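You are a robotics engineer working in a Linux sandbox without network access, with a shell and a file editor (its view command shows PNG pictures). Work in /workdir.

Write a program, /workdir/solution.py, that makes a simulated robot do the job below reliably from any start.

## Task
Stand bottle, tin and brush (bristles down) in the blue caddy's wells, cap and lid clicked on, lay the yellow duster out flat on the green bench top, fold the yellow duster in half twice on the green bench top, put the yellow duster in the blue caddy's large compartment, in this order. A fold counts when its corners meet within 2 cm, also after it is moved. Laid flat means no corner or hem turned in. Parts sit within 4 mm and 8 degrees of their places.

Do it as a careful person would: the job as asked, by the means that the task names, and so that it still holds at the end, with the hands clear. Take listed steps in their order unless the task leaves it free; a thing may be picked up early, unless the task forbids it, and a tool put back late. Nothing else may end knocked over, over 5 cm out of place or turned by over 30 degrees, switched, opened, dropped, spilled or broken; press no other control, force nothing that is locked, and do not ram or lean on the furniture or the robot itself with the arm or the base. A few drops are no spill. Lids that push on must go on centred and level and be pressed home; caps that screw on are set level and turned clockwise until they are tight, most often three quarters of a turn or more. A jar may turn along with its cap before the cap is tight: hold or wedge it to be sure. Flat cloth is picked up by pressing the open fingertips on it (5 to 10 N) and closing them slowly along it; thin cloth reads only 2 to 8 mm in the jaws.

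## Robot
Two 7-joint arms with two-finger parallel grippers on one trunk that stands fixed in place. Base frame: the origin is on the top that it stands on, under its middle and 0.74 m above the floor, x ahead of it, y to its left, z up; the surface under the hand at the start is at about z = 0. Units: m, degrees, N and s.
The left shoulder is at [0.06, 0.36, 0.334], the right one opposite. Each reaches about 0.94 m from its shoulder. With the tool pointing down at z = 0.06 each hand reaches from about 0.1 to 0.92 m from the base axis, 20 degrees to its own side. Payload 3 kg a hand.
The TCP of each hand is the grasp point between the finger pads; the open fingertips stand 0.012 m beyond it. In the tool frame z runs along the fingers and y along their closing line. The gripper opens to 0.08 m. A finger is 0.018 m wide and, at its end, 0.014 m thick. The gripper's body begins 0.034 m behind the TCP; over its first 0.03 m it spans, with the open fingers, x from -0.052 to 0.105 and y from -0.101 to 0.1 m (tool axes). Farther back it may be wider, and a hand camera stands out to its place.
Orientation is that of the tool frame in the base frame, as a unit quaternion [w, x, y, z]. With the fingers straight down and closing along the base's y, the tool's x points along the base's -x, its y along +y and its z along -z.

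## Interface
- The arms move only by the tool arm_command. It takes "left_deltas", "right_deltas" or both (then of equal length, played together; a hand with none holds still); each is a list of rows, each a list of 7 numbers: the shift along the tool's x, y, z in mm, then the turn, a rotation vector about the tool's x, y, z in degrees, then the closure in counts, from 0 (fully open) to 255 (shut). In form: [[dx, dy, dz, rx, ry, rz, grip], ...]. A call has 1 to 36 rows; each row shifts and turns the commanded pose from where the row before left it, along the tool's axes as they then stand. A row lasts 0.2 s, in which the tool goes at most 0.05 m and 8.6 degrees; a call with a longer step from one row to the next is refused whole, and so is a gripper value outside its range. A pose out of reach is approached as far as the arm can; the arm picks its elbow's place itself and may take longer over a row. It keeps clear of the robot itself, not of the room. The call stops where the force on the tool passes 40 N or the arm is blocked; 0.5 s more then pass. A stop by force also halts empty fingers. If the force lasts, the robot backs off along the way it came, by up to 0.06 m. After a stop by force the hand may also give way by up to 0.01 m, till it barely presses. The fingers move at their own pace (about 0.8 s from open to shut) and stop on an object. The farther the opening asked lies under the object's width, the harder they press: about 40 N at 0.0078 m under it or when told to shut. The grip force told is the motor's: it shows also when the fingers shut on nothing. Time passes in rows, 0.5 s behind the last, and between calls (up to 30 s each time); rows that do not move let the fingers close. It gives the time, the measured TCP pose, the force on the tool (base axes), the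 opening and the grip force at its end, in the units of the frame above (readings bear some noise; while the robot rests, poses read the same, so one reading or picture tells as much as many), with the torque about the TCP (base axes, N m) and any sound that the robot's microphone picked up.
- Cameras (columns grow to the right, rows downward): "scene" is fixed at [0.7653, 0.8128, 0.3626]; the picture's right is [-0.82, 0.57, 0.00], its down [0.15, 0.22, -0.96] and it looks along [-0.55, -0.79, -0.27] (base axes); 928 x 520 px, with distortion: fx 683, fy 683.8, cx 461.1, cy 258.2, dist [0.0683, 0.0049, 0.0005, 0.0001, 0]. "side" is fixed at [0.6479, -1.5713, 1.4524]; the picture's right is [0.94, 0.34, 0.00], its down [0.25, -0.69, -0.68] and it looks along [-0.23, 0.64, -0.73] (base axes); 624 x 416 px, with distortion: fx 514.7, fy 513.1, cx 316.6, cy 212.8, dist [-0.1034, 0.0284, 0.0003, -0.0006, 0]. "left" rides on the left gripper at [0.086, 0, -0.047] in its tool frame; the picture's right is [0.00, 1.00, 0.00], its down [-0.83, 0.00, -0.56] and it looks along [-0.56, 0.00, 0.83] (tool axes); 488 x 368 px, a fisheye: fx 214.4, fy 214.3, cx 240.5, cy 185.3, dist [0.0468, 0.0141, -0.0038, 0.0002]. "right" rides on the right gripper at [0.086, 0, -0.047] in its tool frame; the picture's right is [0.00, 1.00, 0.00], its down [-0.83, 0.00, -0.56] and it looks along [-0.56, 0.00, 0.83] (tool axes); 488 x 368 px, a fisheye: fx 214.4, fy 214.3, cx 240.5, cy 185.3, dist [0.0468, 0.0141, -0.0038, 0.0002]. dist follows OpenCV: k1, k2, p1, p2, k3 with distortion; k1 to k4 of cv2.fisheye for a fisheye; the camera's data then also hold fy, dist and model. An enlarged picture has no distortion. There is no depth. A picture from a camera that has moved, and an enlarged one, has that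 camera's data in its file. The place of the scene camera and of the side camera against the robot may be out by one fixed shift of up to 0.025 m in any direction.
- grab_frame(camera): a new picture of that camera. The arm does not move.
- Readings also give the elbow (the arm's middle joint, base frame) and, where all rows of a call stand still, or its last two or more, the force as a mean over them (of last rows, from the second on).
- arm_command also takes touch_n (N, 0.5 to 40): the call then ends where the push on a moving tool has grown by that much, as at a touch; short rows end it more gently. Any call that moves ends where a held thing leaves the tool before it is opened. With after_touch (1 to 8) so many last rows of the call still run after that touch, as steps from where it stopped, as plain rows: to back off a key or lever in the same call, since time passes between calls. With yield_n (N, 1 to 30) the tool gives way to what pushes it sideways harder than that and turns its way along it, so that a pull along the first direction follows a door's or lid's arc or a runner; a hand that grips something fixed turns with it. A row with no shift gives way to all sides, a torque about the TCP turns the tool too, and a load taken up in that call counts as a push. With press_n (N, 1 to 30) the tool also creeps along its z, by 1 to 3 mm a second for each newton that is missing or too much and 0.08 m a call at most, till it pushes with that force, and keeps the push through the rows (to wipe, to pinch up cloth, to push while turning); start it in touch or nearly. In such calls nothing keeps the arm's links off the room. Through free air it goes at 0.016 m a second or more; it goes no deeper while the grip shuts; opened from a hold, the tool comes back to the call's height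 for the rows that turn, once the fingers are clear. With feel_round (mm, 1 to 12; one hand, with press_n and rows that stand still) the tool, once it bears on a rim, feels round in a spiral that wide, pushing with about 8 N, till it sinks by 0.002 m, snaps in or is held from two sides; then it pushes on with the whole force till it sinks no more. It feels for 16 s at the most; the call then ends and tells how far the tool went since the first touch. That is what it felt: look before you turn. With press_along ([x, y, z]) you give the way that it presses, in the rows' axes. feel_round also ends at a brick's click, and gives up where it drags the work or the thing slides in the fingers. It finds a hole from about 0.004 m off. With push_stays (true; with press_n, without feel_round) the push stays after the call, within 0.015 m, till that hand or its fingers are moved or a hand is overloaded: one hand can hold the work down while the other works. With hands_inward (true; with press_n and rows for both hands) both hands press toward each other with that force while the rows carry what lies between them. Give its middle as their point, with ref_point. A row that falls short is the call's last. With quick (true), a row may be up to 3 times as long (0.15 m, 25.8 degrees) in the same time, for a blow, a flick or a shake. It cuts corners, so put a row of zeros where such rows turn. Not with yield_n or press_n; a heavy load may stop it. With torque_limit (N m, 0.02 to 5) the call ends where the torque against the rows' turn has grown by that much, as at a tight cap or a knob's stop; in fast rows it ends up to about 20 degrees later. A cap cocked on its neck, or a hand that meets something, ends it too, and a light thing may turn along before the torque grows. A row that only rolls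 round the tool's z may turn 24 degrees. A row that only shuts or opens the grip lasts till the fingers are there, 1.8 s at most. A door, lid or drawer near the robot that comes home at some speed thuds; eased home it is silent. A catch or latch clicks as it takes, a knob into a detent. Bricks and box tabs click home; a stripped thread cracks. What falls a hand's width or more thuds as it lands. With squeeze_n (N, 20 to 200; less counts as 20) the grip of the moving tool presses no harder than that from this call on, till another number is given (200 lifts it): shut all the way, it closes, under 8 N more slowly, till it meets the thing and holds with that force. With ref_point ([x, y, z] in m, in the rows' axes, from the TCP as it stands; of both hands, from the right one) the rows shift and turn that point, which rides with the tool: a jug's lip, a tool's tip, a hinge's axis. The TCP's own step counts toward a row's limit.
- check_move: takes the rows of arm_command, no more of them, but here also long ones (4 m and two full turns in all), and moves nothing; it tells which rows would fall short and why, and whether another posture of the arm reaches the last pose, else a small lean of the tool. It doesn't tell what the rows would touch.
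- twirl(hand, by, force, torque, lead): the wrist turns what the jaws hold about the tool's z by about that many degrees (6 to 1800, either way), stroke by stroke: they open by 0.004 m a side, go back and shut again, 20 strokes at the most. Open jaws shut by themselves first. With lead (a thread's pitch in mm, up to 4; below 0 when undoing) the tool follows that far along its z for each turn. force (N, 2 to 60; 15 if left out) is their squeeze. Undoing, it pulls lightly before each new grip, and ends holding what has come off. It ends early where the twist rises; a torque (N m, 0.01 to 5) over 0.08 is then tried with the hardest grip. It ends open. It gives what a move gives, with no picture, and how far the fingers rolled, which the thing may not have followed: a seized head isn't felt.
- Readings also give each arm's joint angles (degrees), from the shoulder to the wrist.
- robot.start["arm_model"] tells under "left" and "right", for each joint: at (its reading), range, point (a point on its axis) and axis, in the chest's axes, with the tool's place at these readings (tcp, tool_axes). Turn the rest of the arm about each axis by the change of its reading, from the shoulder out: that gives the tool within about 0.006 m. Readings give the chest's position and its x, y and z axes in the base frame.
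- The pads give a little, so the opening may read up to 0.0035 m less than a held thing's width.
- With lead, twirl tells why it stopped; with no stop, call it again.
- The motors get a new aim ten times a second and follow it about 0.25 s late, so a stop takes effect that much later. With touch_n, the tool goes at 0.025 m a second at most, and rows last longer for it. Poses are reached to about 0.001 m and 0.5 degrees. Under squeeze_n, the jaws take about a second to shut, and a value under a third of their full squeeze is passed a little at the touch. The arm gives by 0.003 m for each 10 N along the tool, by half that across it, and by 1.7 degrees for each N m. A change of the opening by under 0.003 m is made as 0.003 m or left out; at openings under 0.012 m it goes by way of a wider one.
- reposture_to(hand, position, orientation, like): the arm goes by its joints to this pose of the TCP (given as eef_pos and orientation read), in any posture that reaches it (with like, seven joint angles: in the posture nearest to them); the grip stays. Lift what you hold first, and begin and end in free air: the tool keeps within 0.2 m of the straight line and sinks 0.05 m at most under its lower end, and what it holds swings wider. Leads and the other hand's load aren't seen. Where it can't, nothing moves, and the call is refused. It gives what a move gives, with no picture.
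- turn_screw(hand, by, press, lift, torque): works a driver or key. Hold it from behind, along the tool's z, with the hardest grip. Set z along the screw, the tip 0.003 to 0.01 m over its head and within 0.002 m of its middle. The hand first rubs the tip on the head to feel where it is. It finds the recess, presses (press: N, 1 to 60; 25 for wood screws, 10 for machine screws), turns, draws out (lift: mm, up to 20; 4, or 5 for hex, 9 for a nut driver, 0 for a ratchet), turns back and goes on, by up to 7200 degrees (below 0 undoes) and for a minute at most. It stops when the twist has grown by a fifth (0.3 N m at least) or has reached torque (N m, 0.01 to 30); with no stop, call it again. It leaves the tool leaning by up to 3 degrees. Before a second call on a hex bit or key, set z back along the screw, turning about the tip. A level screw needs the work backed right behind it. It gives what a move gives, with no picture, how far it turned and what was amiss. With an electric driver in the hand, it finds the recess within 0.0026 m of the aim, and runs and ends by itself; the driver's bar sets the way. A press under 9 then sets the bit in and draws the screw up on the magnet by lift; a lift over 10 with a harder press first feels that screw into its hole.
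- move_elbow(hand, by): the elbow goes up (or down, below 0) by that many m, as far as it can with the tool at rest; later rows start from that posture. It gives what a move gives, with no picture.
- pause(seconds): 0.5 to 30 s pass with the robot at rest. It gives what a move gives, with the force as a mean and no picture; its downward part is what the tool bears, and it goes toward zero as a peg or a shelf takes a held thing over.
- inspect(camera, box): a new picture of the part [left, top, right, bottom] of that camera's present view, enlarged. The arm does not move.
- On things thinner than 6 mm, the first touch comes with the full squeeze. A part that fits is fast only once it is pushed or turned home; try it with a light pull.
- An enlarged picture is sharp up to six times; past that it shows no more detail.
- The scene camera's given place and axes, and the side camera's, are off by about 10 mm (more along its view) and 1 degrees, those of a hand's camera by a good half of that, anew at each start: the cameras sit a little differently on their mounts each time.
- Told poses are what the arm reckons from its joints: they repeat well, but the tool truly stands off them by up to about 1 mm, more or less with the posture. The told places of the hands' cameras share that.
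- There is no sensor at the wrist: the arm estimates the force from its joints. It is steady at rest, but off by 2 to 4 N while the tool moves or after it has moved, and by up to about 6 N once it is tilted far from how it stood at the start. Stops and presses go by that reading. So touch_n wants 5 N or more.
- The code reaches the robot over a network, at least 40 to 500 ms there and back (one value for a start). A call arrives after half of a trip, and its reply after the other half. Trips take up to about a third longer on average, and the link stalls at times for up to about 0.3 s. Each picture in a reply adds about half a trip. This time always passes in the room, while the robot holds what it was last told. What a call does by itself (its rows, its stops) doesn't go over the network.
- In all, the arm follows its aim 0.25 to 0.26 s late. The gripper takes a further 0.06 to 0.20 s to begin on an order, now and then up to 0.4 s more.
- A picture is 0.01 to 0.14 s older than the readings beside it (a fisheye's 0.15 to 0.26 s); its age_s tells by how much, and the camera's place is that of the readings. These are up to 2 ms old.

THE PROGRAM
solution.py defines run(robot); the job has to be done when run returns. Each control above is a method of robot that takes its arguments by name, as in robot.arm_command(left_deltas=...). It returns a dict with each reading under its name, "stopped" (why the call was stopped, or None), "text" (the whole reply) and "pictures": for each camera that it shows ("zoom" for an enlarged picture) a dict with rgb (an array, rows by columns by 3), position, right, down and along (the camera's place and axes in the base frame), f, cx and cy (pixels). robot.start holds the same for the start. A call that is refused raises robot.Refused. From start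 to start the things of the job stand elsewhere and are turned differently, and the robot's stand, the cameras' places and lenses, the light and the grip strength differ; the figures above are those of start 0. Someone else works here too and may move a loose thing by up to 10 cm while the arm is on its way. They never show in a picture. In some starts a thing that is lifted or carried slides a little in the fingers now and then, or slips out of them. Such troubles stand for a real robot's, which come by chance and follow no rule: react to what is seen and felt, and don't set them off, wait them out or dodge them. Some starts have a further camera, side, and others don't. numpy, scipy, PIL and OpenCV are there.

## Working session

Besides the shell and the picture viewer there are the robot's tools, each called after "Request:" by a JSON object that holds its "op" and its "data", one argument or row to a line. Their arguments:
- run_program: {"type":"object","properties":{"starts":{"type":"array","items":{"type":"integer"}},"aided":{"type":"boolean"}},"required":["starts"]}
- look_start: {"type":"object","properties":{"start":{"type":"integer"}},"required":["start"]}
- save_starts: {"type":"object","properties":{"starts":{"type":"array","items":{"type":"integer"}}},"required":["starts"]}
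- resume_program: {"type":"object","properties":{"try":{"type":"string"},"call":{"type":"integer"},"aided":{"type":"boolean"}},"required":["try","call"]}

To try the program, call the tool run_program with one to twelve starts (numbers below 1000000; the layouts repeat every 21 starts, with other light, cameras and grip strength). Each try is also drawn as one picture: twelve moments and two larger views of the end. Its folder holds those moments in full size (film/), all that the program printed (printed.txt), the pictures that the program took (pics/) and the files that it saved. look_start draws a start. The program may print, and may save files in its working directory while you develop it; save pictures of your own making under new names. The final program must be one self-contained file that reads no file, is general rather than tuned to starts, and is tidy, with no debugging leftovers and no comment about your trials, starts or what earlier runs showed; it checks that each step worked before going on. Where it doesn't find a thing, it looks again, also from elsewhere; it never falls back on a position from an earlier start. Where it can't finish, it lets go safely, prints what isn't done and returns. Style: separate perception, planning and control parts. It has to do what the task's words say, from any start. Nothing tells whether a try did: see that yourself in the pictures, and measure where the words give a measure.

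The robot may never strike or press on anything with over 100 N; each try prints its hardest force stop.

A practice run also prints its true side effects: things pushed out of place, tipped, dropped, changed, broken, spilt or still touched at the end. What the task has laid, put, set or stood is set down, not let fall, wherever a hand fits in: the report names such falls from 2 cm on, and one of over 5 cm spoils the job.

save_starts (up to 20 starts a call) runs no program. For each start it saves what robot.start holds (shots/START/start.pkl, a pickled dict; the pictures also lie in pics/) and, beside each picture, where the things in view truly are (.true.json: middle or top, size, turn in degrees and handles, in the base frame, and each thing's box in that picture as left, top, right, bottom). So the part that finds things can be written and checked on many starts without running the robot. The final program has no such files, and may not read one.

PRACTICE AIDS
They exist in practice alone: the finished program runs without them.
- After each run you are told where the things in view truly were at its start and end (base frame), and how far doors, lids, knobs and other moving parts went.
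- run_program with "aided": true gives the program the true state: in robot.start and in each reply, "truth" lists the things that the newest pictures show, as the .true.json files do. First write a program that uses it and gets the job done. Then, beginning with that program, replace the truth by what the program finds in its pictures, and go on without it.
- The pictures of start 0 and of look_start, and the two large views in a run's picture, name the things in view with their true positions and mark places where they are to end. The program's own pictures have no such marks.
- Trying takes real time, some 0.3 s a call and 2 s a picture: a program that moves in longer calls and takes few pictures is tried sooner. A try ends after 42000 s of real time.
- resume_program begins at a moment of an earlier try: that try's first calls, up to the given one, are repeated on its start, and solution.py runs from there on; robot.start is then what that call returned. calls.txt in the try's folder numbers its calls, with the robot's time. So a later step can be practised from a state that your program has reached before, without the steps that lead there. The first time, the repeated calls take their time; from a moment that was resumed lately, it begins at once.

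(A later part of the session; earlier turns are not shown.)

```bash
cd /workdir; cat src/c_plan.py
```

```text
# ======================================================================================
# Planning
# ======================================================================================

def underside(x, y, z, step=0.006):
    """Points that fill a level rectangle."""
    xs, ys = (np.linspace(*span, int((span[1] - span[0]) / step) + 2) for span in (x, y))
    return np.array([(a, b, z) for a in xs for b in ys])


HAND_BODY = np.vstack([underside((-0.026, 0.026), (-0.101, 0.101), -0.036),
                       underside((-0.033, 0.033), (-0.101, 0.101), -0.075, 0.02),
                       underside((-0.052, -0.026), (-0.02, 0.02), -0.034),
                       underside((-0.052, -0.05), (-0.02, 0.02), -0.07),
                       underside((0.072, 0.105), (-0.014, 0.014), -0.036),
                       underside((-0.05, 0.05), (-0.05, 0.05), -0.13, 0.025)])
FINGER = np.vstack([underside((-0.009, 0.009), (0.0, 0.014), 0.012), underside((-0.011, 0.011), (0.014, 0.026), -0.02)])


def hand_points(pose):
    finger = FINGER + [0, pose.gap / 2, 0]
    return pose.point + np.vstack([HAND_BODY, finger, finger * [1, -1, 1]]) @ pose.axes.T


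class Relief:
    """A height map of the things on the bench, each grown sideways by a margin."""
    CELL = 0.002
    CORNER = np.array([BENCH[0] - 0.2, BENCH[2] - 0.2])

    def __init__(self, solids, margin):
        self.heights = np.zeros((600, 800), np.float32)
        levels = [(z, points[points[:, 2] > z - 0.002]) for points in solids for z in np.unique(points[:, 2].round(3))]
        for z, points in sorted(levels, key=lambda level: level[0]):
            outline = cv2.convexHull(self.cells(points).astype(np.int32))
            cv2.fillConvexPoly(self.heights, outline, float(z))
            cv2.polylines(self.heights, [outline], True, float(z), int(2 * margin / self.CELL) + 1)

    def cells(self, points):
        return np.clip(np.round((points[:, :2] - self.CORNER) / self.CELL).astype(int), 0, (799, 599))

    def room(self, points):
        """By how much points could sink before one of them meets something."""
        column, row = self.cells(points).T
        return (points[:, 2] - self.heights[row, column]).min()


class Scene:
    """What was last seen on the bench."""

    def __init__(self, shoulders):
        self.shoulders, self.shoulder = shoulders, shoulders['right']
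        self.columns = [(point[:2], 0.07) for point in shoulders.values()] + [(np.zeros(2), 0.05)]
        self.caddy, self.duster, self.parts = None, None, {}

    def relief(self, margin, without=None, hollow=False):
        solids = [place.carry(PARTS[name].hull) for name, place in self.parts.items() if name != without]
        solids += [self.caddy.carry(piece) for piece in (CADDY_PIECES if hollow else [corners(*CADDY_HALF, CADDY_RIM)])]
        solids += [] if self.duster is None else [self.duster]
        return Relief(solids, margin)

    def camera_is_clear(self, pose):
        """Whether the hand's camera keeps off the arms' bases and the post between them."""
        camera = (pose.point + pose.axes @ (0.09, 0, -0.05))[:2]
        return all(length(camera - middle) > radius + 0.02 for middle, radius in self.columns)

    def crowding(self, point, hand):
        """By how much a hand is too near to the robot's own parts, or to the bench's edge."""
        gaps = [length(hand[::4, :2] - middle).min() - radius - 0.015 for middle, radius in self.columns]
        gaps += [length((point - self.shoulder)[:2]) - 0.31, 0.0 if on_bench(point, 0.05) else -0.05]
        return -sum(min(gap, 0.0) for gap in gaps)

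    def easy_yaw(self, point):
        """The middle of the right hand's range of yaw at a point."""
        return wrap(bearing(point - self.shoulder), 60) + 45


Hold = namedtuple('Hold', 'shift axes')     # a held part's frame in the hand's
PLAY = 0.016                                # by how much the jaws open wider than a part
RIGHTING = 45                               # the most that the hand leans to stand a part up


def hold_of(pose, place):
    return Hold((place.point - pose.point) @ pose.axes, pose.axes.T @ place.axes)


def held_points(name, hold, pose):
    return pose.point + (hold.shift + PARTS[name].hull @ hold.axes.T) @ pose.axes.T


def tip_drop(pitch):
    """How far the fingertips reach below the grasp point."""
    return 0.012 * np.cos(np.radians(pitch)) + 0.009 * abs(np.sin(np.radians(pitch)))


def grasp_of(name, place, yaw, pitch):
    """The pose, with about that yaw, that takes an upright part."""
    part = PARTS[name]
    yaw = wrap(place.yaw, yaw, 180) if name == 'brush' else yaw
    return Pose(place.u, place.v, place.z + part.grip, yaw, pitch, 0, part.width + PLAY)


def grasps(name, scene):
    """Poses that take a part, the best first."""
    return filter(scene.camera_is_clear, (upright_grasps if scene.parts[name].upright else askew_grasps)(name, scene))


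def upright_grasps(name, scene):
    """Poses that take an upright part without touching its neighbours, the easiest first."""
    place, relief = scene.parts[name], scene.relief(0.003, name)
    turns = (0, 90, -90) if name == 'brush' else (0, -25, 25, -55, 55, -85, 85, -115, -150)
    poses = dict.fromkeys(grasp_of(name, place, scene.easy_yaw(place.point) + turn_by, pitch)
                          for turn_by in turns for pitch in (-15, -21, 0, 15))
    return (pose for pose in poses if relief.room(hand_points(pose)) > 0.0)


def bite(name, line):
    """How jaws that close along a line, given in a part's own axes, meet the part: how far they
    are from square to it, its width between them, and the heights at which they can take it."""
    part, (x, y, z) = PARTS[name], np.abs(line)
    if name == 'brush':
        ways = [(x, 0.070, (0.025,)), (y, part.width, (0.025,)), (z, part.height, (0.017,))]
    elif name == 'bottle':
        ways = [(np.hypot(x, y), part.width, (part.grip, 0.035))]
    else:
        ways = [(np.hypot(x, y), part.width, (0.7 * part.height, 0.3 * part.height)), (z, part.height, (part.height / 2,))]
    square, width, heights = max(ways)
    return np.degrees(np.arccos(min(square, 1.0))), width, heights


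def askew_grasps(name, scene):
    """Poses that take a part however it leans or lies.  The best have the jaws square to it, as deep
    as the things around it let them go, and the hand leaning over its top, ready to stand it up."""
    place, easy = scene.parts[name], scene.easy_yaw(scene.parts[name].point)
    for_fingers, for_body = scene.relief(0.001, name, hollow=True), scene.relief(0.003, hollow=True)

    def options(yaw):
        for pitch, roll in product((-15, 0, 15, 30, RIGHTING), (0, -15, 15, -30, 30)):
            pose = Pose(0.0, 0.0, 0.0, yaw, pitch, roll)
            slant, width, heights = bite(name, pose.axes[:, 1] @ place.axes)
            if slant > (25 if width < 0.06 else 8):
                continue
            pose = pose.but(gap=width + PLAY)
            cost = slant / 3 + abs(roll) / 15 + abs(yaw - easy) / 90 + max(angle_between(-pose.axes[:, 2], place.up), 15) / 6
            body, fingers = np.split(hand_points(pose), [len(HAND_BODY)])
            for height, aside, back in product(heights, (0.0, -0.005, 0.005), (0.0, 0.004, 0.008)):
                point = place.carry([0, 0, height]) + pose.axes @ (aside, 0, -back)
                room = min(for_body.room(body + point) - 0.002, for_fingers.room(fingers + point) - 0.001, 0.0)
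                yield cost + 250 * (abs(aside) + back) + 0.3 * heights.index(height) - 3000 * room, pose.shifted(*point)

    best = (min(options(easy + turn_by), default=None) for turn_by in range(-150, 151, 10))
    return [pose for _, pose in sorted(filter(None, best))]


def setting_of(name, hold, target, *attitude):
    """The pose with this yaw, pitch and roll that rests a held part at a target, with the jaws shut."""
    pose = Pose(0.0, 0.0, 0.0, *attitude, 0.0)
    return pose.shifted(*(target.point - pose.axes @ hold.shift)[:2], target.z - held_points(name, hold, pose)[:, 2].min())


def body_points(pose):
    return pose.point + HAND_BODY @ pose.axes.T


def resting_lean(name, hold, target):
    """The hand's pitch and roll at which a part that is held askew, once let go, comes to rest
    as the target leans, or else standing, lying or upside down, whichever is first in reach."""
    tilts = {lean: angle_between(Pose(0, 0, 0, 0, *lean).axes @ hold.axes[:, 2], UP)
             for lean in product(range(-RIGHTING, RIGHTING + 1, 3), (0, -30, 30))
             if body_points(setting_of(name, hold, target, 0, *lean))[:, 2].min() > 0.005}
    tipping = bearing((PARTS[name].height, PARTS[name].width))
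    for goal, slack in ((0, 0.8 * tipping), (90, 0.6 * (90 - tipping)), (180, 0)) if target.upright else ((target.tilt, 0),):
        lean = min(tilts, key=lambda lean: abs(tilts[lean] - goal) + abs(lean[0]) / 30 + 0.7 * abs(lean[1]))
        if abs(tilts[lean] - goal) < slack:
            break
    return lean


def settings(name, scene, grasp, target):
    """Poses that set a part, taken at `grasp`, down at a target; those with room for the hand and with the
    least turning first.  A part that has to be laid down is laid so that the hand can stand it up next."""
    place, easy, relief = scene.parts[name], scene.easy_yaw(target.point), scene.relief(0.006, name, hollow=True)
    hold = hold_of(grasp, place)
    lean = (grasp.pitch, 0.0) if place.upright else resting_lean(name, hold, target)
    top = Pose(0, 0, 0, 0, *lean).axes @ hold.axes[:, 2]
    if not target.upright:
        yaws = [wrap(target.yaw - bearing(top), easy)]
    elif name == 'brush' and place.upright:
        yaws = [wrap(grasp.yaw - place.yaw + target.yaw + flip, easy) for flip in (0, 180)]
    else:
        yaws = [grasp.yaw] + [wrap(target.yaw + yaw, easy) for yaw in range(0, 360, 15)]

    def cost(pose):
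        poses, turning = [pose], abs(pose.yaw - grasp.yaw)
        if abs(top[2]) < 0.6:
            yaw = wrap(pose.yaw + bearing(top), easy)
            poses.append(Pose(*target.point[:2] + 0.7 * PARTS[name].height * heading(yaw), 0.025, yaw, RIGHTING))
            turning += 3 * max(abs(yaw - easy) - 70, 0)
        return turning - 1e5 * sum(min(0.0, relief.room(body_points(pose)) - 0.009) for pose in poses)

    return sorted((setting_of(name, hold, target, yaw, *lean) for yaw in yaws if abs(yaw - easy) < 140), key=cost)


def carry_route(name, scene, hold, width, start, end):
    """The route that carries a part lowest over the bench while the arm keeps well off the robot."""
    relief = scene.relief(0.012, name)
    relief.heights[relief.heights > 0] += 0.01
    side = np.cross(UP, unit((end.point - start.point) * [1, 1, 0]))
    share = np.linspace(0, 1, int(length(end.point - start.point) / 0.03) + 4)
    swerves = np.linspace(-0.18, 0.18, 25)
    bends = 6 * (swerves[:, None] - swerves) ** 2 + (np.abs(swerves[:, None] - swerves) > 0.035)
    totals, stations, choices = np.where(np.abs(swerves) < 1e-6, 0.0, 1e3), [], []
    for done in share:
        pose = Pose(0.0, 0.0, 0.0, *(np.interp(done, (0.2, 0.95), ends) for ends in zip(start[3:6], end[3:6])), 0.0)
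        hand = hand_points(pose.but(gap=width))
        load = np.vstack([hand, held_points(name, hold, pose)])
        points = (start.point + done * (end.point - start.point) + np.outer(swerves, side)) * [1, 1, 0]
        needs = np.array([0.014 - relief.room(load + point) for point in points])
        costs = needs + [4 * scene.crowding(point, hand + point) for point in points]
        stations.append([pose.but(u=u, v=v, z=z) for (u, v, _), z in zip(points, needs)])
        choices.append((totals + bends).argmin(axis=1))
        totals = costs + ((totals + bends).min(axis=1) if done else totals)
    lane, route = len(swerves) // 2, []
    for station, choice in zip(stations[::-1], choices[::-1]):
        route.insert(0, station[lane])
        lane = choice[lane]
    needs = np.array([pose.z for pose in route])
    needs[[0, -1]] = np.maximum(needs[[0, -1]], (start.z, end.z))
    apart = np.abs(np.arange(len(needs))[:, None] - np.arange(len(needs)))
    heights = (needs - 0.015 * np.maximum(apart - 1, 0)).max(axis=1)
    return [pose.but(z=z) for pose, z in zip(route, heights)] + [end]


def thumb_on(name, seat, setting):
    """The pose that rests the shut fingertips on the middle of a seated part."""
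    tip = setting.axes @ (-0.009 * np.sign(setting.pitch), 0, 0.012)
    return setting.shifted(*seat.carry([0, 0, PARTS[name].height]) - tip - setting.point)


def resting_places(name, scene, grasp, near):
    """Bare spots of the bench with room for the hand all round, the nearest first.  The lid can't
    stand on its edge, so half way through turning it over it is leant against the caddy's wall."""
    if name == 'lid' and 90 < angle_between(-grasp.axes[:, 2], scene.parts[name].up) < 145:
        return [Place(*scene.caddy.carry([-CADDY_HALF[0] - 0.014, COMPARTMENT[1], 0]), scene.caddy.yaw, 113)]
    relief = scene.relief(0.004, name)
    spots = [np.array([u, v, 0.0]) for u in np.arange(0.1, 0.8, 0.03) for v in np.arange(-0.05, 0.38, 0.03)]
    free = [spot for spot in spots if length((spot - scene.shoulder)[:2]) > 0.33
            and relief.room(spot + lathe((0.02, 0.001), (0.06, 0.001), (0.1, 0.001), (0.125, 0.03))) > 0]
    return [Place(*spot, scene.caddy.yaw) for spot in sorted(free, key=lambda spot: length(spot - near))[:30:10]]


# ---- the duster

# A way to lay held cloth down.  end: where the hands' middle ends;  way: the bearing that they lead it along
# profile: from the hang on, how far short of the end they are, and how high;  lean: how far the fingers point back
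# pitches: each hand's, which keep the forearms apart
Lay = namedtuple('Lay', 'end way profile lean pitches')

WHOLE = ((0.29, 0.33), (0.28, 0.285), (0.235, 0.225), (0.10, 0.08), (0.037, 0.025), (0.0, 0.0165))
HALVED = ((0.245, 0.17), (0.235, 0.156), (0.165, 0.137), (0.115, 0.124), (0.08, 0.104), (0.045, 0.07), (0.02, 0.035), (0.0, 0.027))
Lays = namedtuple('Lays', 'spot spreads fold')
TOWARD_LEFT = heading(135)
INSET = 0.013

# Openings of the jaws that hold so many layers of the duster lightly.
FOUR_LAYERS, EIGHT_LAYERS = 0.0035, 0.009
# The second fold: how much of the strip's end the jaws gather, and the arc (share of the way, height) that they take.
GATHER = 0.036
ARC = ((0.02, 0.03), (0.11, 0.06), (0.29, 0.095), (0.5, 0.112), (0.72, 0.095), (0.9, 0.055), (1.0, 0.025))
# Stowing: how far short of its end the hand is, how high, and how far its fingers point ahead.  Pointing ahead
# keeps the bend at the jaws as it was in the pinch, so that the top layer is not drawn out.
OVER_WALL = ((0.25, 0.05, 30), (0.19, 0.066, 33), (0.11, 0.064, 29), (0.05, 0.054, 22), (0.0, 0.042, 16), (0.0, 0.032, -5))


def plan_lays(caddy):
    """Where the duster is laid at each step: on clear bench beside the caddy, in both hands' reach."""
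    spot = np.array([np.clip(caddy.carry(corners(*CADDY_HALF, 0))[:, 0].min() - 0.175, 0.25, 0.335), 0.26])
    crease = np.array([spot[0] - 0.015, np.clip(caddy.carry([*COMPARTMENT, 0])[1] + 0.05, 0.32, 0.385)])
    spreads = [Lay(spot + 0.135 * heading(way), way, WHOLE, 0, {'left': 0, 'right': -5}) for way in (90, -90)]
    return Lays(spot, spreads, Lay(crease, 90, HALVED, 25, {'left': 0, 'right': 0}))


def wrist_bend(pose, shoulder):
    """About how far the wrist is bent at a pose on the bench.  A straight wrist misreads forces."""
    away, lean = (pose.point - shoulder)[:2], np.degrees(pose.axes[:2, 2])
    return np.hypot(max(112 * (length(away) - 0.35) - 1.4 * lean @ unit(away), 0), lean @ left_of(unit(away)))


def hands_are_clear(poses):
    return len(poses) < 2 or cKDTree(hand_points(poses['left'])).query(hand_points(poses['right']))[0].min() > 0.010


def share_out(scene, *poses, hands=('right', 'left')):
    """Gives each pose to the hand on its side, leaning so that the wrists are bent and the hands
    keep apart, with the fingertips just off the cloth.  None if the hands would meet."""
    leans = []
    for hand, pose in zip(hands, sorted(poses, key=lambda pose: pose.point[:2] @ TOWARD_LEFT)):
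        yaw = wrap(pose.yaw, 135 if hand == 'right' else -45)
        options = [pose.but(z=pose.z + tip_drop(pitch), yaw=yaw, pitch=pitch) for pitch in (0, 5, -5, 10, -10, 15, -15)]
        leans.append([(abs(option.pitch - 1) + 4 * max(0, 15 - wrist_bend(option, scene.shoulders[hand])), option)
                      for option in options])
    choices = sorted(product(*leans), key=lambda choice: sum(cost for cost, _ in choice))
    return next(filter(hands_are_clear, (dict(zip(hands, [pose for _, pose in choice])) for choice in choices)), None)


def pinch_at(point, facing, gap, z=0.004):
    """A pinch whose jaws close across the direction that the back of the hand faces."""
    return Pose(point[0], point[1], z, bearing(facing), 0.0, 0.0, gap)


def tip_pinch(tip, toward, straight):
    """A narrow tip is taken across its width; a corner by the hem that leads toward the other hand,
    and a little way along it where that hem runs straight from hand to hand."""
    if tip.angle < 60:
        inward = unit(tip.legs.sum(axis=0))
        return pinch_at(tip.point + 0.015 * inward, inward, 0.06)
    hem, other = sorted(tip.legs, key=lambda leg: -leg @ toward)
    hem, inset = (unit(toward), 0.04) if straight else (hem, INSET)
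    inward = left_of(hem) * np.sign(left_of(hem) @ other)
    return pinch_at(tip.point + inset * hem + 0.012 * inward, hem, 0.05)


def spreading_grips(scene, outline, led):
    """Pinches to hang the duster from, each with the spacing for the hang: first the two ends of a
    straight hem, then two tips that stick out of the heap, and last any one part that sticks out.
    What trailed when the duster was last led along the bench is likelier to be a hem than a crease."""
    middle, options = middle_of(outline), []
    if in_caddy(np.append(middle, 0), scene.caddy):
        yield share_out(scene, pinch_at(middle, heading(scene.caddy.yaw + 90), 0.05, 0.012)), 0.0
    for a, b in combinations(find_tips(outline), 2):
        span, lead = b.point - a.point, 150 * ((a.point + b.point) / 2 - middle) @ led
        in_line = min((a.legs @ unit(span)).max(), -(b.legs @ unit(span)).min()) > 0.95
        flaw = abs(a.angle - 90) + abs(b.angle - 90)
        if in_line and flaw < 30 and 0.85 < length(span) / DUSTER_SIDE < 1.05:
            options.append((flaw + lead + 0.4 * abs(wrap(bearing(span), 0, 180)), a, b, None))
        elif 0.1 < length(span) < 1.05 * DUSTER_SIDE:
            cost = sum(500 - 1000 * length(tip.point - middle) + 2 * max(0, tip.angle - 92) for tip in (a, b))
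            options.append((cost + lead, a, b, 0.25))
    for _, a, b, spacing in sorted(options, key=lambda option: option[0]):
        grips = share_out(scene, *(tip_pinch(tip, other.point - tip.point, spacing is None) for tip, other in ((a, b), (b, a))))
        if grips:
            yield grips, spacing
    for point in (outline[np.argmax(length(outline - middle))], outline[np.argmax(outline[:, 0])]):
        inward = unit(middle - point)
        yield share_out(scene, pinch_at(point + 0.02 * inward, inward, 0.06)), 0.0


def is_spread(quad):
    """Whether the duster lies open, though a hem may stand up or a corner be turned in."""
    return quad.sides.min() > 0.84 * DUSTER_SIDE and quad.dent < 0.02


def is_flat(quad, slack=0.0):
    return quad.sides.min() > 0.953 * DUSTER_SIDE - slack and quad.dent < 0.008 + slack


def lies_handy(quad, spot):
    """Whether the duster lies near a spot and about square to the bench."""
    return length(quad.corners.mean(axis=0) - spot) < 0.08 and abs(bearing(quad.corners[1] - quad.corners[0])) < 15


def is_folded(quad, times, slack=0.0):
    """Whether the outline is that of the duster folded in half so many times, with no layer sticking out."""
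    shares = np.array([1.0 if times == 1 else 0.5, 0.5] * 2)
    excess = quad.sides - shares * DUSTER_SIDE
    return quad.dent < 0.015 + slack and excess.min() > -0.02 - slack and (excess - slack < (0.014, 0.007) * 2).all()


def in_compartment(outline, caddy):
    """Whether the duster is inside the compartment, and off the wall that it was drawn over."""
    inside = (outline - caddy.point[:2]) @ caddy.axes[:2, :2] - COMPARTMENT
    return (np.abs(inside).max(axis=0) < np.add(COMPARTMENT_HALF, 0.005)).all() and inside[:, 0].min() > 0.005 - COMPARTMENT_HALF[0]


def skew(quad):
    """By how much the first diagonal is longer than the second."""
    return length(quad.corners[2] - quad.corners[0]) - length(quad.corners[3] - quad.corners[1])


def corner_strokes(scene, quad, strokes):
    """For each hand, where its shut fingertips rest on one of the given corners, and that corner's stroke."""
    plan = {}
    for corner, stroke in strokes.items():
        outward = unit(quad.corners[corner] - quad.corners[corner - 2])
        hand, point = 'left' if outward[0] < 0 else 'right', quad.corners[corner] - 0.035 * outward
        away, pitch = point - scene.shoulders[hand][:2], 5 if hand == 'left' else 15
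        plan[hand] = Pose(*point, 0.004 + tip_drop(pitch), bearing(away), pitch, 0, 0.0), stroke
    return plan


def smoothing_strokes(scene, quad, led):
    """Strokes that draw the duster away from the hem that it was led by, so that this hem unrolls."""
    room = BENCH[3] + 0.005 - quad.corners[:, 1].max() if led[1] < 0 else np.inf
    stroke = -led * min(0.018 + DUSTER_SIDE - quad.sides.min(), 0.06, max(room, 0.01))
    return corner_strokes(scene, quad, {corner: stroke for corner in np.argsort(quad.corners @ led)[:2]})


def squaring_strokes(scene, quad):
    """Strokes that stretch the shorter diagonal."""
    stretch = 0.001 + 0.45 * abs(skew(quad))
    return corner_strokes(scene, quad, {corner: stretch * unit(quad.corners[corner] - quad.corners[corner - 2])
                                        for corner in ((1, 3) if skew(quad) > 0 else (0, 2))})


def crease_grips(scene, quad, way):
    """Pinches at the middles of two opposite hems, which hang the duster folded in half."""
    a, b = (np.mean(side_toward(quad, way + side), axis=0) for side in (-90, 90))
    along = unit(b - a)
    return share_out(scene, pinch_at(a + 0.021 * along, along, 0.037), pinch_at(b - 0.021 * along, -along, 0.037))


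def edge_pinch(edge, inward, facing, depth, z):
    """A pinch with one finger on the cloth and the other, tilted down to the bench, just beside its edge."""
    gap = depth + 0.006
    pinch = pinch_at(edge + (depth - gap / 2) * inward, facing, gap, z)
    return pinch.but(roll=-2.7 * np.sign(left_of(facing) @ inward))


def strip_end(outline, ends, outward):
    """The two points of the once folded duster's end that lie just inside its hems and its crease,
    given about where the corners of that end are."""
    points = []
    for corner, side, inset in zip(ends, (-1, 1), (0.020, 0.014)):
        near = outline[length(outline - corner) < max(0.04, 0.025 + length(outline - corner).min())]
        across = side * unit(ends[1] - ends[0])
        line = corner + (((near - corner) @ across).max() - inset) * across
        points.append(crossing(near, line, outward)[1])
    return np.array(points)


def end_grips(scene, outline, ends, along):
    """Pinches that gather both layers at the end of the once folded duster."""
    hems, crease = strip_end(outline, ends, -along)
    return share_out(scene, edge_pinch(hems, along, -left_of(along), GATHER, 0.006),
                     edge_pinch(crease, along, left_of(along), GATHER, 0.006))


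def folding_paths(held, far_end):
    """The hands' arcs that bring the gathered end down on the far one.  It is led a little past,
    since the upper half falls back when the folded duster is drawn along."""
    across = unit(far_end[1] - far_end[0])
    span = (held['left'].point - held['right'].point)[:2]
    first = far_end[0] - (GATHER - 0.002) * left_of(across)
    goals, swing = {'right': first, 'left': first + length(span) * across}, bearing(across) - bearing(span)
    return {hand: [pose.shifted(*share * (goals[hand] - pose.point[:2])).but(
                z=z, yaw=pose.yaw + share * swing, roll=(1 - share) * pose.roll) for share, z in ARC]
            for hand, pose in held.items()}


def ironing_path(pose, along):
    """From where a hand set the gathered end down: it opens to give the pleat room, then strokes and presses it flat."""
    opening = [pose.shifted(*gap / 2 * along).but(gap=gap) for gap in (0.015, 0.03, 0.045)]
    behind, on_end = (pose.shifted(*way * along).but(gap=0.0, z=tip_drop(pose.pitch)) for way in (-0.015, GATHER - 0.012))
    return [*opening, opening[-1].but(z=0.06), behind.but(z=0.06), behind.but(z=0.06), behind.shifted(dz=0.012),
            on_end.shifted(dz=0.011), *[on_end.shifted(dz=0.0025)] * 10, on_end.but(z=0.06)]


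def bundle_grip(scene, outline, quad):
    """A pinch that gathers the twice folded duster's last crease, far from the loose corners, and the way that it sweeps."""
    hems, closed = side_toward(quad, 0)
    inward = left_of(unit(closed - hems))
    edge, _ = crossing(outline, closed - 0.034 * unit(closed - hems), inward)
    return share_out(scene, edge_pinch(edge, inward, closed - hems, 0.032, 0.009)), inward


def stowing_path(held, caddy):
    """Draws the folded duster over the caddy's wall, keeping its loose corners on the ground as long as may be."""
    way, end = heading(caddy.yaw), caddy.carry([COMPARTMENT[0] + 0.064, COMPARTMENT[1] + 0.022, 0])[:2]
    to_go, yaw = (end - held.point[:2]) @ way, np.clip(held.yaw, caddy.yaw + 84, caddy.yaw + 92)
    rest = [Pose(*(end - short * way), z, yaw, 5, roll, held.gap) for short, z, roll in OVER_WALL if short < max(to_go - 0.01, 0.01)]
    first = held.shifted(*0.006 * way).but(z=0.026, roll=12)
    return [first, first.shifted(*(rest[0].point - first.point) / 3).but(z=0.034, roll=24), *rest]


def laying_paths(held, spacing, lay):
    """The hands' paths up to the hang, and from there down to where the cloth lies."""
    across = wrap(lay.way + 90, 135, 180)
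    points = np.array([held[hand].point[:2] for hand in held])
    span = held['left'].point - held['right'].point if len(held) == 2 else np.zeros(2)
    before = np.array([*points.mean(axis=0), wrap(bearing(span), 135), length(span[:2])])
    after = np.array([*(lay.end - lay.profile[0][0] * heading(lay.way)), across,
                      before[3] + 0.003 if spacing is None else spacing])
    up, down = {}, {}
    for hand, pose in held.items():
        side, yaw = (0.5, across - 180) if hand == 'left' else (-0.5, across)
        pitch, roll = lay.pitches[hand], lay.lean * np.sin(np.radians(lay.way - yaw))
        up[hand] = [pose.but(z=0.06 if lay.profile is WHOLE else 0.13)]
        for done in (0.25, 0.5, 0.75, 1.0):
            u, v, angle, apart = before + done * (after - before)
            up[hand].append(Pose(*(np.array([u, v]) + side * apart * heading(angle)),
                                 np.interp(done, (0, 0.5), (up[hand][0].z, lay.profile[0][1])), pose.yaw + done * (yaw - pose.yaw),
                                 *[np.interp(done, (0.25, 1), ends) for ends in ((pose.pitch, pitch), (0, roll))], 0.0))
        down[hand] = [up[hand][-1].shifted(*(lay.profile[0][0] - short) * heading(lay.way)).but(z=z)
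                      for short, z in lay.profile[1:]]
    return up, down
```

```bash
cd /workdir; ls runs/100_start55 runs/100_start55/pics | head -150; cat dev/hook.py | head -120; cat dev/rs.sh dev/fs.sh
```

```text
runs/100_start55:
calls.txt
film
film.png
log.txt
pics
printed.txt
solution.py

runs/100_start55/pics:
000_left.json
000_left.png
000_right.json
000_right.png
000_scene.json
000_scene.png
000_side.json
000_side.png
004_right.json
004_right.png
006_right.json
006_right.png
007_zoom.json
007_zoom.png
010_right.json
010_right.png
011_zoom.json
011_zoom.png
013_right.json
013_right.png
014_zoom.json
014_zoom.png
015_right.json
015_right.png
017_zoom.json
017_zoom.png
018_zoom.json
018_zoom.png
019_zoom.json
019_zoom.png
020_zoom.json
020_zoom.png
023_right.json
023_right.png
024_zoom.json
024_zoom.png
025_zoom.json
025_zoom.png
026_zoom.json
026_zoom.png
027_zoom.json
027_zoom.png
031_zoom.json
031_zoom.png
038_right.json
038_right.png
044_right.json
044_right.png
045_zoom.json
045_zoom.png
047_right.json
047_right.png
048_zoom.json
048_zoom.png
050_zoom.json
050_zoom.png
051_zoom.json
051_zoom.png
052_zoom.json
052_zoom.png
055_zoom.json
055_zoom.png
063_right.json
063_right.png
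064_zoom.json
064_zoom.png
065_zoom.json
065_zoom.png
067_zoom.json
067_zoom.png
068_zoom.json
068_zoom.png
069_right.json
069_right.png
070_zoom.json
070_zoom.png
071_zoom.json
071_zoom.png
072_zoom.json
072_zoom.png
073_zoom.json
073_zoom.png
074_zoom.json
074_zoom.png
078_zoom.json
078_zoom.png
086_right.json
086_right.png
087_zoom.json
087_zoom.png
088_zoom.json
088_zoom.png
091_right.json
091_right.png
092_zoom.json
092_zoom.png
093_zoom.json
093_zoom.png
094_zoom.json
094_zoom.png
095_zoom.json
095_zoom.png
096_zoom.json
096_zoom.png
097_zoom.json
097_zoom.png
116_zoom.json
116_zoom.png
118_right.json
118_right.png
120_zoom.json
120_zoom.png
121_zoom.json
121_zoom.png
122_zoom.json
122_zoom.png
124_right.json
124_right.png
125_zoom.json
125_zoom.png
126_zoom.json
126_zoom.png
128_zoom.json
128_zoom.png
129_zoom.json
129_zoom.png
130_zoom.json
130_zoom.png
131_zoom.json
131_zoom.png
132_zoom.json
132_zoom.png
133_zoom.json
133_zoom.png
134_zoom.json
134_zoom.png
135_zoom.json
135_zoom.png
138_right.json
138_right.png
# ---- development hook
import os, time, pickle, builtins, traceback
np.set_printoptions(precision=4,suppress=True,linewidth=220)
_log=None; _t0=time.time()
def log(*a):
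    global _log
    if _log is None: _log=open('log.txt','w')
    _log.write(' '.join(str(x) for x in a)+'\n'); _log.flush()
TN={'bottle':'spray bottle','cap':'teal cap','tin':'polish tin','lid':'red lid','brush':'grille brush','caddy':'blue caddy','duster':'yellow duster'}
class Spy:
    def __init__(s,r):
        s.r=r; s.Refused=r.Refused; s.start=r.start; s.n=0; s.truth={}; s.told={}; s.k=int(os.getcwd().split('start')[-1]); s.keep(r.start)
    def keep(s,o):
        for t in o.get('truth',[]): s.truth[t['name']]=t
        for n,tn in TN.items():
            t=s.truth.get(tn)
            if not t: continue
            if n=='duster': d='%s open %s %s'%(np.round(np.array(t['own_corners'])@TO_BENCH.T,3).tolist(),t.get('lies_open'),t.get('top_z'))
            else: d='%s yaw %s tilt %s'%(np.round(TO_BENCH@t['centre'],4),t['yaw'],t['tilt'])
            if s.told.get(n)!=d: log('      T',n,d); s.told[n]=d
    def at(s,n): return TO_BENCH@s.truth[TN[n]]['centre']
    def __getattr__(s,name):
        f=getattr(s.r,name)
        def call(**kw):
            try: o=f(**kw)
            except s.Refused as e: log('  REFUSED',name,str(e)[:200]); raise
            s.n+=1
            if name in('grab_frame','inspect'): log('  #%d %s'%(s.n,name))
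            elif name=='check_move': log('  #%d check'%s.n,o['text'][:130].replace('\n',' ') if 'fall short' in o['text'] else 'ok')
            else:
                for h in('left','right'):
                    if h+'_deltas' in kw or kw.get('hand')==h:
                        w,x,y,z=o[h+'_orientation']; e=Rotation.from_matrix(TO_BENCH@Rotation.from_quat([x,y,z,w]).as_matrix()@FINGERS_DOWN).as_euler('ZXY',degrees=True)[[0,2,1]]*[1,1,-1]
                        log('  #%d t%.1f w%d %s%s'%(s.n,o['t'],time.time()-_t0,'swing ' if 'hand' in kw else '',h[0]),np.round(TO_BENCH@o[h+'_eef_pos'],4),np.round(e,1),'F',np.round(TO_BENCH@o[h+'_contact_force'],0),'gap',o[h+'_finger_gap'],'gf',round(o[h+'_grasp_force']),'q',np.round(o[h+'_joint angles']).astype(int))
                if o.get('stopped'): log('     STOP',o['stopped'][:100])
                for k in o:
                    if not k.startswith(('left_','right_','chest')) and k not in('t','text','stopped','truth','pictures') and 'allow a turn' not in k and 'stop' not in k: log('     *',k[:50],':',str(o[k])[:110])
            s.keep(o)
            return o
        return call
def fmt(x):
    if isinstance(x,(float,np.floating)): return '%.4f'%x
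    if isinstance(x,np.ndarray): return str(np.round(x,4)).replace('\n','') if x.size<=16 else '<%s>'%(x.shape,)
    if isinstance(x,(tuple,list)): return '('+', '.join(fmt(y) for y in x[:9])+')'
    if isinstance(x,dict): return '{'+', '.join('%s:%s'%(k,fmt(v)) for k,v in x.items())+'}'
    if isinstance(x,(str,int,bool,np.bool_)) or x is None: return str(x)
    return '.'
def trace(owner,*names,enter=False):
    for n in names:
        f=owner[n] if isinstance(owner,dict) else getattr(owner,n)
        def g(*a,_f=f,_n=n,**k):
            if enter: log('>>',_n,fmt(a)[:200])
            r=_f(*a,**k); log('<<' if enter else '   =',_n,'' if enter else [x for x in a if isinstance(x,str)],fmt(r)[:420]); return r
        if isinstance(owner,dict): owner[n]=g
        else: setattr(owner,n,g)
#!/bin/bash
# rigid summary
cd /workdir; for r in "$@"; do for d in runs/${r}*; do echo == $d $(tail -3 $d/calls.txt | head -1 | cut -c1-40); grep -E "^>> (pack|put_by|press_home)|^<< (pack|seat|pick|approach|is_seated|carry|press_home).*(False)$|^<< (approach|carry) +None|STUCK|STOP|heard|REFUSED|Error|tilt ([1-9][0-9])|fall short" $d/log.txt | grep -v "changed by as much" | sed -e 's/(\., //; s/, (.*//' | cut -c1-100 | tr '\n' '|' ; echo; head -3 $d/printed.txt | cut -c1-200; done; done
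#!/bin/bash
# short fold summary
cd /workdir; for r in "$@"; do for d in runs/${r}*; do echo "== ${d#runs/} $(grep VARIANT $d/log.txt) grip $(grep -o 'gf [0-9]*' $d/log.txt | cut -c4- | sort -n | tail -1) $(grep -o ' w[0-9]* ' $d/log.txt | tail -1)"; grep -E "^   C |REL|PAIRS|= stagger|STOP|REFUSED|STUCK|Traceback|Error|^>> (spread|slide|fold|stow)|^<< (fold|stow|take|lift).*False|out of reach" $d/log.txt | grep -v "changed by as much" | sed -e 's/\(>> [a-z_]*\).*/\1/; s/STOP stopped in//; s/the force on the tool passed its limit at//; s/out of reach, approached as far as the a* *://; s/, /,/g; s/the commanded pose.*//; s/(the readings.*//' | cut -c1-110 | tail -n +2 | awk '/^>>/{printf "%s", $2; next}{print}'; done; done
```

```bash
cd /workdir; cut -c1-220 runs/100_start55/printed.txt | tail -70
```

```text
Stopped, since the tin was not found. Not done: put the tin in its place; put the brush in its place; put the cap in its place; put the lid in its place; lay out, fold and stow the duster.
```

```bash
cd /workdir; grep -n "pack" runs/100_start55/log.txt | head; awk '/>> pack \(\., tin/{p=1} p' runs/100_start55/log.txt | cut -c1-200 | head -230
```

```text
21:>> pack (., bottle)
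78:<< pack  None
79:>> pack (., tin)
>> pack (., tin)
>> approach (., tin, 0)
  #38 t57.4 w212 swing r [0.0585 0.2091 0.1698] [174.8 -14.9   0. ] F [ 1. -2. -0.] gap 0.0458 gf 0 q [  1   8  71 146  11  24 -69]
  #39 grab_frame
  #40 inspect
   = see_parts [] {tin:(-0.0610, 0.2206, 0.0080, 0, 0.0000, 0.0000)}
  #41 inspect
   = see_parts [] {brush:(-0.0622, 0.3660, 0.0080, 0.0610, 0.0000, 0.0000)}
  #42 inspect
   = see_parts [] {cap:(-0.0237, 0.1463, 0.0080, 0, 0.0000, 0.0000)}
  #43 inspect
   = see_parts [] {lid:(-0.0614, 0.3003, 0.0080, 0, 0.0000, 0.0000)}
  #44 check ok
  #45 t62.5 w233 r [-0.062   0.2207  0.0874] [174.3 -15.2   0.1] F [-0. -1. -1.] gap 0.0638 gf 0 q [ 44  30  36 131 -19  15 -37]
  #46 inspect
   = see_parts [] {tin:(-0.0612, 0.2213, 0.0080, 0, 0.0000, 0.0000)}
<< approach  (-0.0612, 0.2213, 0.0440, 174.6091, -15, 0, 0.0640)
>> pick (., tin, (-0.0612, 0.2213, 0.0440, 174.6091, -15, 0, 0.0640))
  #47 t64.6 w240 r [-0.0612  0.2218  0.0434] [174.9 -15.1  -0.1] F [ 0. -1.  0.] gap 0.0638 gf 0 q [ 49  36  30 129 -22  11 -36]
  #48 t66.3 w247 r [-0.0609  0.2211  0.0561] [174.9 -15.1  -0.1] F [ 1. -1. -2.] gap 0.0468 gf 35 q [ 47  34  32 129 -22  13 -36]
      T cap [-0.0247  0.1464  0.02  ] yaw 135.0 tilt 0
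      T tin [-0.0608  0.222   0.038 ] yaw 135.0 tilt 0
<< pick  True
>> seat (., tin, (-0.0612, 0.2213, 0.0440, 174.6091, -15, 0, 0.0640))
>> carry (., tin, (-0.0612, 0.2213, 0.0440, 174.6091, -15, 0, 0.0640), (0.6328, 0.1380, 0.0040, 0.3800, 0.0000, 0.0000), 0.0420)
  #49 check ok
  #50 t71.9 w269 r [0.2371 0.0948 0.0572] [132.4 -14.9  -0.1] F [-1. -1. -1.] gap 0.0193 gf 0 q [ 32  12   9 174 -30 -18 -17]
     STOP stopped in row 21 (right hand): the held thing left the tool; the commanded pose is now the measured
      T tin [0.198  0.0849 0.017 ] yaw 93.0 tilt 0
<< carry  None
>> put_by (., tin, (-0.0612, 0.2213, 0.0440, 174.6091, -15, 0, 0.0640))
  #51 t75.7 w280 r [0.2378 0.095  0.1605] [132.5 -15.2   0.1] F [ 0. -2. -1.] gap 0.035 gf 0 q [  60   -2  -18  150 -153  -23  110]
<< put_by  False
<< seat  False
  #52 grab_frame
   = track_caddy [] None
  #53 inspect
   = see_parts [] {tin:(0.1981, 0.0853, 0.0000, 0, 0.0000, 0.0000)}
  #54 inspect
   = see_parts [] {}
  #55 inspect
   = see_parts [] {brush:(-0.0616, 0.3645, 0.0080, -1.6651, 0.0000, 0.0000), lid:(-0.0611, 0.2990, 0.0080, 0, 0.0000, 0.0000)}
  #56 inspect
   = see_parts [] {cap:(-0.0237, 0.1452, 0.0080, 0, 0.0000, 0.0000)}
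>> approach (., tin, 0)
  #57 grab_frame
  #58 inspect
   = see_parts [] {tin:(0.1981, 0.0853, 0.0000, 0, 0.0000, 0.0000)}
  #59 inspect
   = see_parts [] {}
  #60 inspect
   = see_parts [] {brush:(-0.0621, 0.3647, 0.0080, -1.7401, 0.0000, 0.0000)}
  #61 inspect
   = see_parts [] {cap:(-0.0237, 0.1452, 0.0080, 0, 0.0000, 0.0000)}
  #62 inspect
   = see_parts [] {lid:(-0.0610, 0.2989, 0.0080, 0, 0.0000, 0.0000)}
  #63 check ok
  #64 t85.1 w320 r [0.1974 0.0844 0.0781] [153.4 -14.8  -0.3] F [ 0. -2.  0.] gap 0.064 gf 0 q [  36   13    4  156 -114  -14   46]
  #65 inspect
   = see_parts [] {tin:(0.1980, 0.0858, 0.0000, 0, 0.0000, 0.0000)}
<< approach  (0.1980, 0.0858, 0.0360, 153.4101, -15, 0, 0.0640)
>> pick (., tin, (0.1980, 0.0858, 0.0360, 153.4101, -15, 0, 0.0640))
  #66 t87.4 w327 r [0.1974 0.0867 0.0363] [153.4 -15.2   0.2] F [ 0. -2. -0.] gap 0.064 gf 0 q [  -1   28   37  154 -120    2   43]
  #67 t89.5 w334 r [0.1974 0.086  0.0484] [153.5 -15.2   0.1] F [ 1. -2. -2.] gap 0.0468 gf 35 q [   1   24   35  156 -116   -1   41]
      T tin [0.1987 0.0856 0.029 ] yaw 92.0 tilt 0
<< pick  True
>> seat (., tin, (0.1980, 0.0858, 0.0360, 153.4101, -15, 0, 0.0640))
>> carry (., tin, (0.1980, 0.0858, 0.0360, 153.4101, -15, 0, 0.0640), (0.6328, 0.1380, 0.0040, 0.3800, 0.0000, 0.0000), 0.0420)
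  #68 check ok
  #69 t97.6 w367 r [0.6334 0.1378 0.0792] [ 45.3 -14.7   0. ] F [ 0.  0. -1.] gap 0.0171 gf 0 q [-44  24  35 141 -69  11  54]
     STOP stopped in row 35 (right hand): the held thing left the tool; the commanded pose is now the measured
      T bottle [0.6958 0.1372 0.047 ] yaw 136.0 tilt 0
      T tin [0.6329 0.1379 0.03  ] yaw -68.0 tilt 81
<< carry  None
>> put_by (., tin, (0.1980, 0.0858, 0.0360, 153.4101, -15, 0, 0.0640))
  #70 t99.6 w374 r [0.6334 0.137  0.16  ] [ 45.3 -14.7   0. ] F [-0. -0. -2.] gap 0.033 gf 0 q [-71  11  67 148 -34  15  26]
      T tin [0.6329 0.1379 0.03  ] yaw -67.0 tilt 81
<< put_by  False
<< seat  False
  #71 grab_frame
   = track_caddy [] (0.6201, 0.2407, 0.0000, 0.4584, 0.0000, 0.0000)
  #72 inspect
   = see_parts [] {}
  #73 inspect
   = see_parts [] {}
  #74 t104.1 w390 r [0.3888 0.2637 0.3456] [100.   19.9  -0.1] F [-2.  1. -1.] gap 0.0797 gf 0 q [-69  -1 105 114  -6  85 -17]
  #75 grab_frame
   = track_caddy [] (0.6205, 0.2407, 0.0000, 0.2701, 0.0000, 0.0000)
  #76 inspect
   = see_parts [] {}
  #77 inspect
   = see_parts [] {}
  #78 inspect
   = see_parts [] {}
  #79 inspect
   = see_parts [] {brush:(-0.0635, 0.3657, 0.0080, -0.0972, 0.0000, 0.0000), lid:(-0.0633, 0.2998, 0.0080, 0, 0.0000, 0.0000)}
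  #80 inspect
   = see_parts [] {}
  #81 inspect
   = see_parts [] {cap:(-0.0258, 0.1451, 0.0080, 0, 0.0000, 0.0000)}
  #82 t111.5 w417 r [0.7119 0.3991 0.239 ] [97.1 20.   0.1] F [-1. -0. -0.] gap 0.0797 gf 0 q [-155  -71  133   24   30  106  -46]
     * right hand out of reach, approached as far as the  : row 6 (row 6: the arm is stretched; short by 0.066 m and 1.0 degrees)
  REFUSED reposture_to it found no way there; nothing moved
  #83 t113.9 w424 r [0.7116 0.3991 0.2384] [97.1 20.   0.1] F [ 1. -0. -0.] gap 0.0797 gf 0 q [-154  -70  132   26   30  105  -47]
     * right hand out of reach, approached as far as the  : row 1 (row 1: the arm is stretched; short by 0.066 m and 1.0 degrees)
  REFUSED reposture_to it found no way there; nothing moved
  #84 t115.7 w429 r [0.7117 0.3994 0.2375] [96.8 19.9  0.2] F [-0. -1.  1.] gap 0.0797 gf 0 q [-154  -69  137   29   25  103  -46]
     * right hand out of reach, approached as far as the  : row 1 (row 1: the arm is stretched; short by 0.05 m and 1.0 degrees)
  REFUSED reposture_to it found no way there; nothing moved
  #85 t117.5 w433 r [0.7136 0.3988 0.2358] [96.8 19.9  0.2] F [-0.  0.  0.] gap 0.0797 gf 0 q [-155  -68  142   29   21  103  -46]
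     * right hand out of reach, approached as far as the  : row 1 (row 1: the arm is stretched; short by 0.058 m and 1.0 degrees)
  REFUSED reposture_to it found no way there; nothing moved
  #86 t119.4 w439 r [0.7154 0.3986 0.2347] [96.8 19.9  0.2] F [ 1. -0.  1.] gap 0.0797 gf 0 q [-157  -67  149   29   14  102  -44]
     * right hand out of reach, approached as far as the  : row 1 (row 1: the arm is stretched; short by 0.063 m and 2.0 degrees)
  REFUSED reposture_to it found no way there; nothing moved
  #87 t121.3 w444 r [0.7153 0.3984 0.2336] [96.8 20.   0.1] F [0. 0. 2.] gap 0.0797 gf 0 q [-157  -67  149   28   14  102  -44]
     * right hand out of reach, approached as far as the  : row 1 (row 1: the arm is stretched; short by 0.074 m and 2.0 degrees)
  REFUSED reposture_to it found no way there; nothing moved
  #88 t123.4 w450 r [0.7183 0.3989 0.2242] [96.1 19.6  0.2] F [-1. -1.  1.] gap 0.0797 gf 0 q [-158  -68  150   28   15  102  -44]
     * right hand out of reach, approached as far as the  : row 1 (row 1: joint 3 at its end (1 is at the shoulder); short by 0.053 m and 4.0 degrees)
  REFUSED reposture_to it found no way there; nothing moved
  #89 t125.7 w457 r [0.8185 0.3285 0.1763] [91.8 19.9  0.1] F [ 0. -1. -0.] gap 0.0797 gf 0 q [-164  -75  134   27   29   98  -50]
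  #90 inspect
   = see_parts [] {}
  #91 t130.3 w469 r [0.0654 0.2334 0.2864] [150.1  20.2  -0. ] F [-0.  0.  1.] gap 0.0797 gf 0 q [-27 -38  92 116  24  80 -53]
  #92 grab_frame
   = track_caddy [] None
  #93 inspect
   = see_parts [] {brush:(-0.0621, 0.3660, 0.0080, -0.0470, 0.0000, 0.0000)}
  #94 inspect
   = see_parts [] {cap:(-0.0246, 0.1457, 0.0080, 0, 0.0000, 0.0000)}
  #95 inspect
   = see_parts [] {lid:(-0.0617, 0.3002, 0.0080, 0, 0.0000, 0.0000)}
  #96 t135.8 w488 r [0.6529 0.1544 0.3446] [59.8 20.3 -0.2] F [ 0. -1.  1.] gap 0.0797 gf 0 q [-104  -28   96  106   19   90  -31]
  #97 grab_frame
   = track_caddy [] (0.6196, 0.2409, 0.0000, -0.0975, 0.0000, 0.0000)
  #98 inspect
   = see_parts [] {}
  #99 inspect
   = see_parts [] {}
  #100 inspect
   = see_parts [] {}
  #101 inspect
   = see_parts [] {}
  #102 inspect
   = see_parts [] {}
  #103 inspect
   = see_parts [] {}
  #104 inspect
   = see_parts [] {}
  #105 inspect
   = see_parts [] {}
  #106 inspect
   = see_parts [] {}
  #107 inspect
   = see_parts [] {}
  #108 t146.8 w529 r [ 0.5602 -0.0783  0.3464] [20.1 20.1 -0.1] F [ 2. -0.  0.] gap 0.0797 gf 0 q [-75 -50  46 144  26  96 -24]
  #109 grab_frame
   = track_caddy [] None
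   = track_caddy [] (0.6180, 0.2419, 0.0000, 0.6169, 0.0000, 0.0000)
  #110 inspect
   = see_parts [] {}
  #111 inspect
   = see_parts [] {}
  #112 inspect
   = see_parts [] {}
  #113 inspect
   = see_parts [] {}
  #114 inspect
   = see_parts [] {}
  #115 inspect
   = see_parts [] {}
  #116 inspect
   = see_parts [] {}
  #117 inspect
   = see_parts [] {}
  #118 inspect
   = see_parts [] {}
  #119 inspect
   = see_parts [] {}
  #120 inspect
   = see_parts [] {}
  #121 inspect
   = see_parts [] {}
```

```bash
cd /workdir; cat dev/mont.py; ls runs/100_start55/pics/*.png | awk -F/ '{print $4}' | tr '\n' ' ' | tail -c 900
```

```text
import sys,cv2,numpy as np
def mont(files,out,h=480,cols=3,label=True):
    ims=[]
    for f in files:
        im=cv2.imread(f) if isinstance(f,str) else f
        im=cv2.resize(im,(int(im.shape[1]*h/im.shape[0]),h),interpolation=cv2.INTER_AREA if im.shape[0]>h else cv2.INTER_CUBIC)
        if label and isinstance(f,str): cv2.putText(im,f.split('/')[-1][:-4],(3,14),0,0.5,(0,0,255),1)
        ims.append(im)
    rows=[np.hstack(ims[i:i+cols]) for i in range(0,len(ims),cols)]
    W=max(r.shape[1] for r in rows)
    cv2.imwrite(out,np.vstack([np.pad(r,((0,0),(0,W-r.shape[1]),(0,0))) for r in rows]))
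if __name__=='__main__':
    mont(sys.argv[4:],sys.argv[1],int(sys.argv[2]),int(sys.argv[3]))
.png 019_zoom.png 020_zoom.png 023_right.png 024_zoom.png 025_zoom.png 026_zoom.png 027_zoom.png 031_zoom.png 038_right.png 044_right.png 045_zoom.png 047_right.png 048_zoom.png 050_zoom.png 051_zoom.png 052_zoom.png 055_zoom.png 063_right.png 064_zoom.png 065_zoom.png 067_zoom.png 068_zoom.png 069_right.png 070_zoom.png 071_zoom.png 072_zoom.png 073_zoom.png 074_zoom.png 078_zoom.png 086_right.png 087_zoom.png 088_zoom.png 091_right.png 092_zoom.png 093_zoom.png 094_zoom.png 095_zoom.png 096_zoom.png 097_zoom.png 116_zoom.png 118_right.png 120_zoom.png 121_zoom.png 122_zoom.png 124_right.png 125_zoom.png 126_zoom.png 128_zoom.png 129_zoom.png 130_zoom.png 131_zoom.png 132_zoom.png 133_zoom.png 134_zoom.png 135_zoom.png 138_right.png 139_zoom.png 140_zoom.png 141_zoom.png 142_zoom.png 143_zoom.png 144_zoom.png 145_zoom.png 146_zoom.png 147_zoom.png 148_zoom.png 149_zoom.png 151_zoom.png 
```

```bash
cd /workdir; sed -n 66,100p runs/100_start55/calls.txt | cut -c1-150; P=runs/100_start55/pics; python3 dev/mont.py my/m.png 368 3 $P/086_right.png $P/087_zoom.png $P/088_zoom.png $P/091_right.png $P/118_right.png $P/124_right.png $P/138_right.png $P/125_zoom.png $P/126_zoom.png
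```

```text
66 87.4 s arm_command
67 89.5 s arm_command
68 90.0 s check_move
69 97.6 s arm_command
70 99.6 s arm_command
71 100.1 s grab_frame
72 100.7 s inspect
73 101.3 s inspect
74 104.1 s arm_command
75 104.5 s grab_frame
76 105.2 s inspect
77 105.7 s inspect
78 106.3 s inspect
79 106.9 s inspect
80 107.5 s inspect
81 108.2 s inspect
82 111.5 s arm_command
83 113.9 s arm_command
84 115.7 s arm_command
85 117.5 s arm_command
86 119.4 s arm_command
87 121.3 s arm_command
88 123.4 s arm_command
89 125.7 s arm_command
90 126.0 s inspect
91 130.3 s arm_command
92 130.7 s grab_frame
93 131.3 s inspect
94 131.8 s inspect
95 132.6 s inspect
96 135.8 s arm_command
97 136.2 s grab_frame
98 136.8 s inspect
99 137.7 s inspect
100 138.5 s inspect
```

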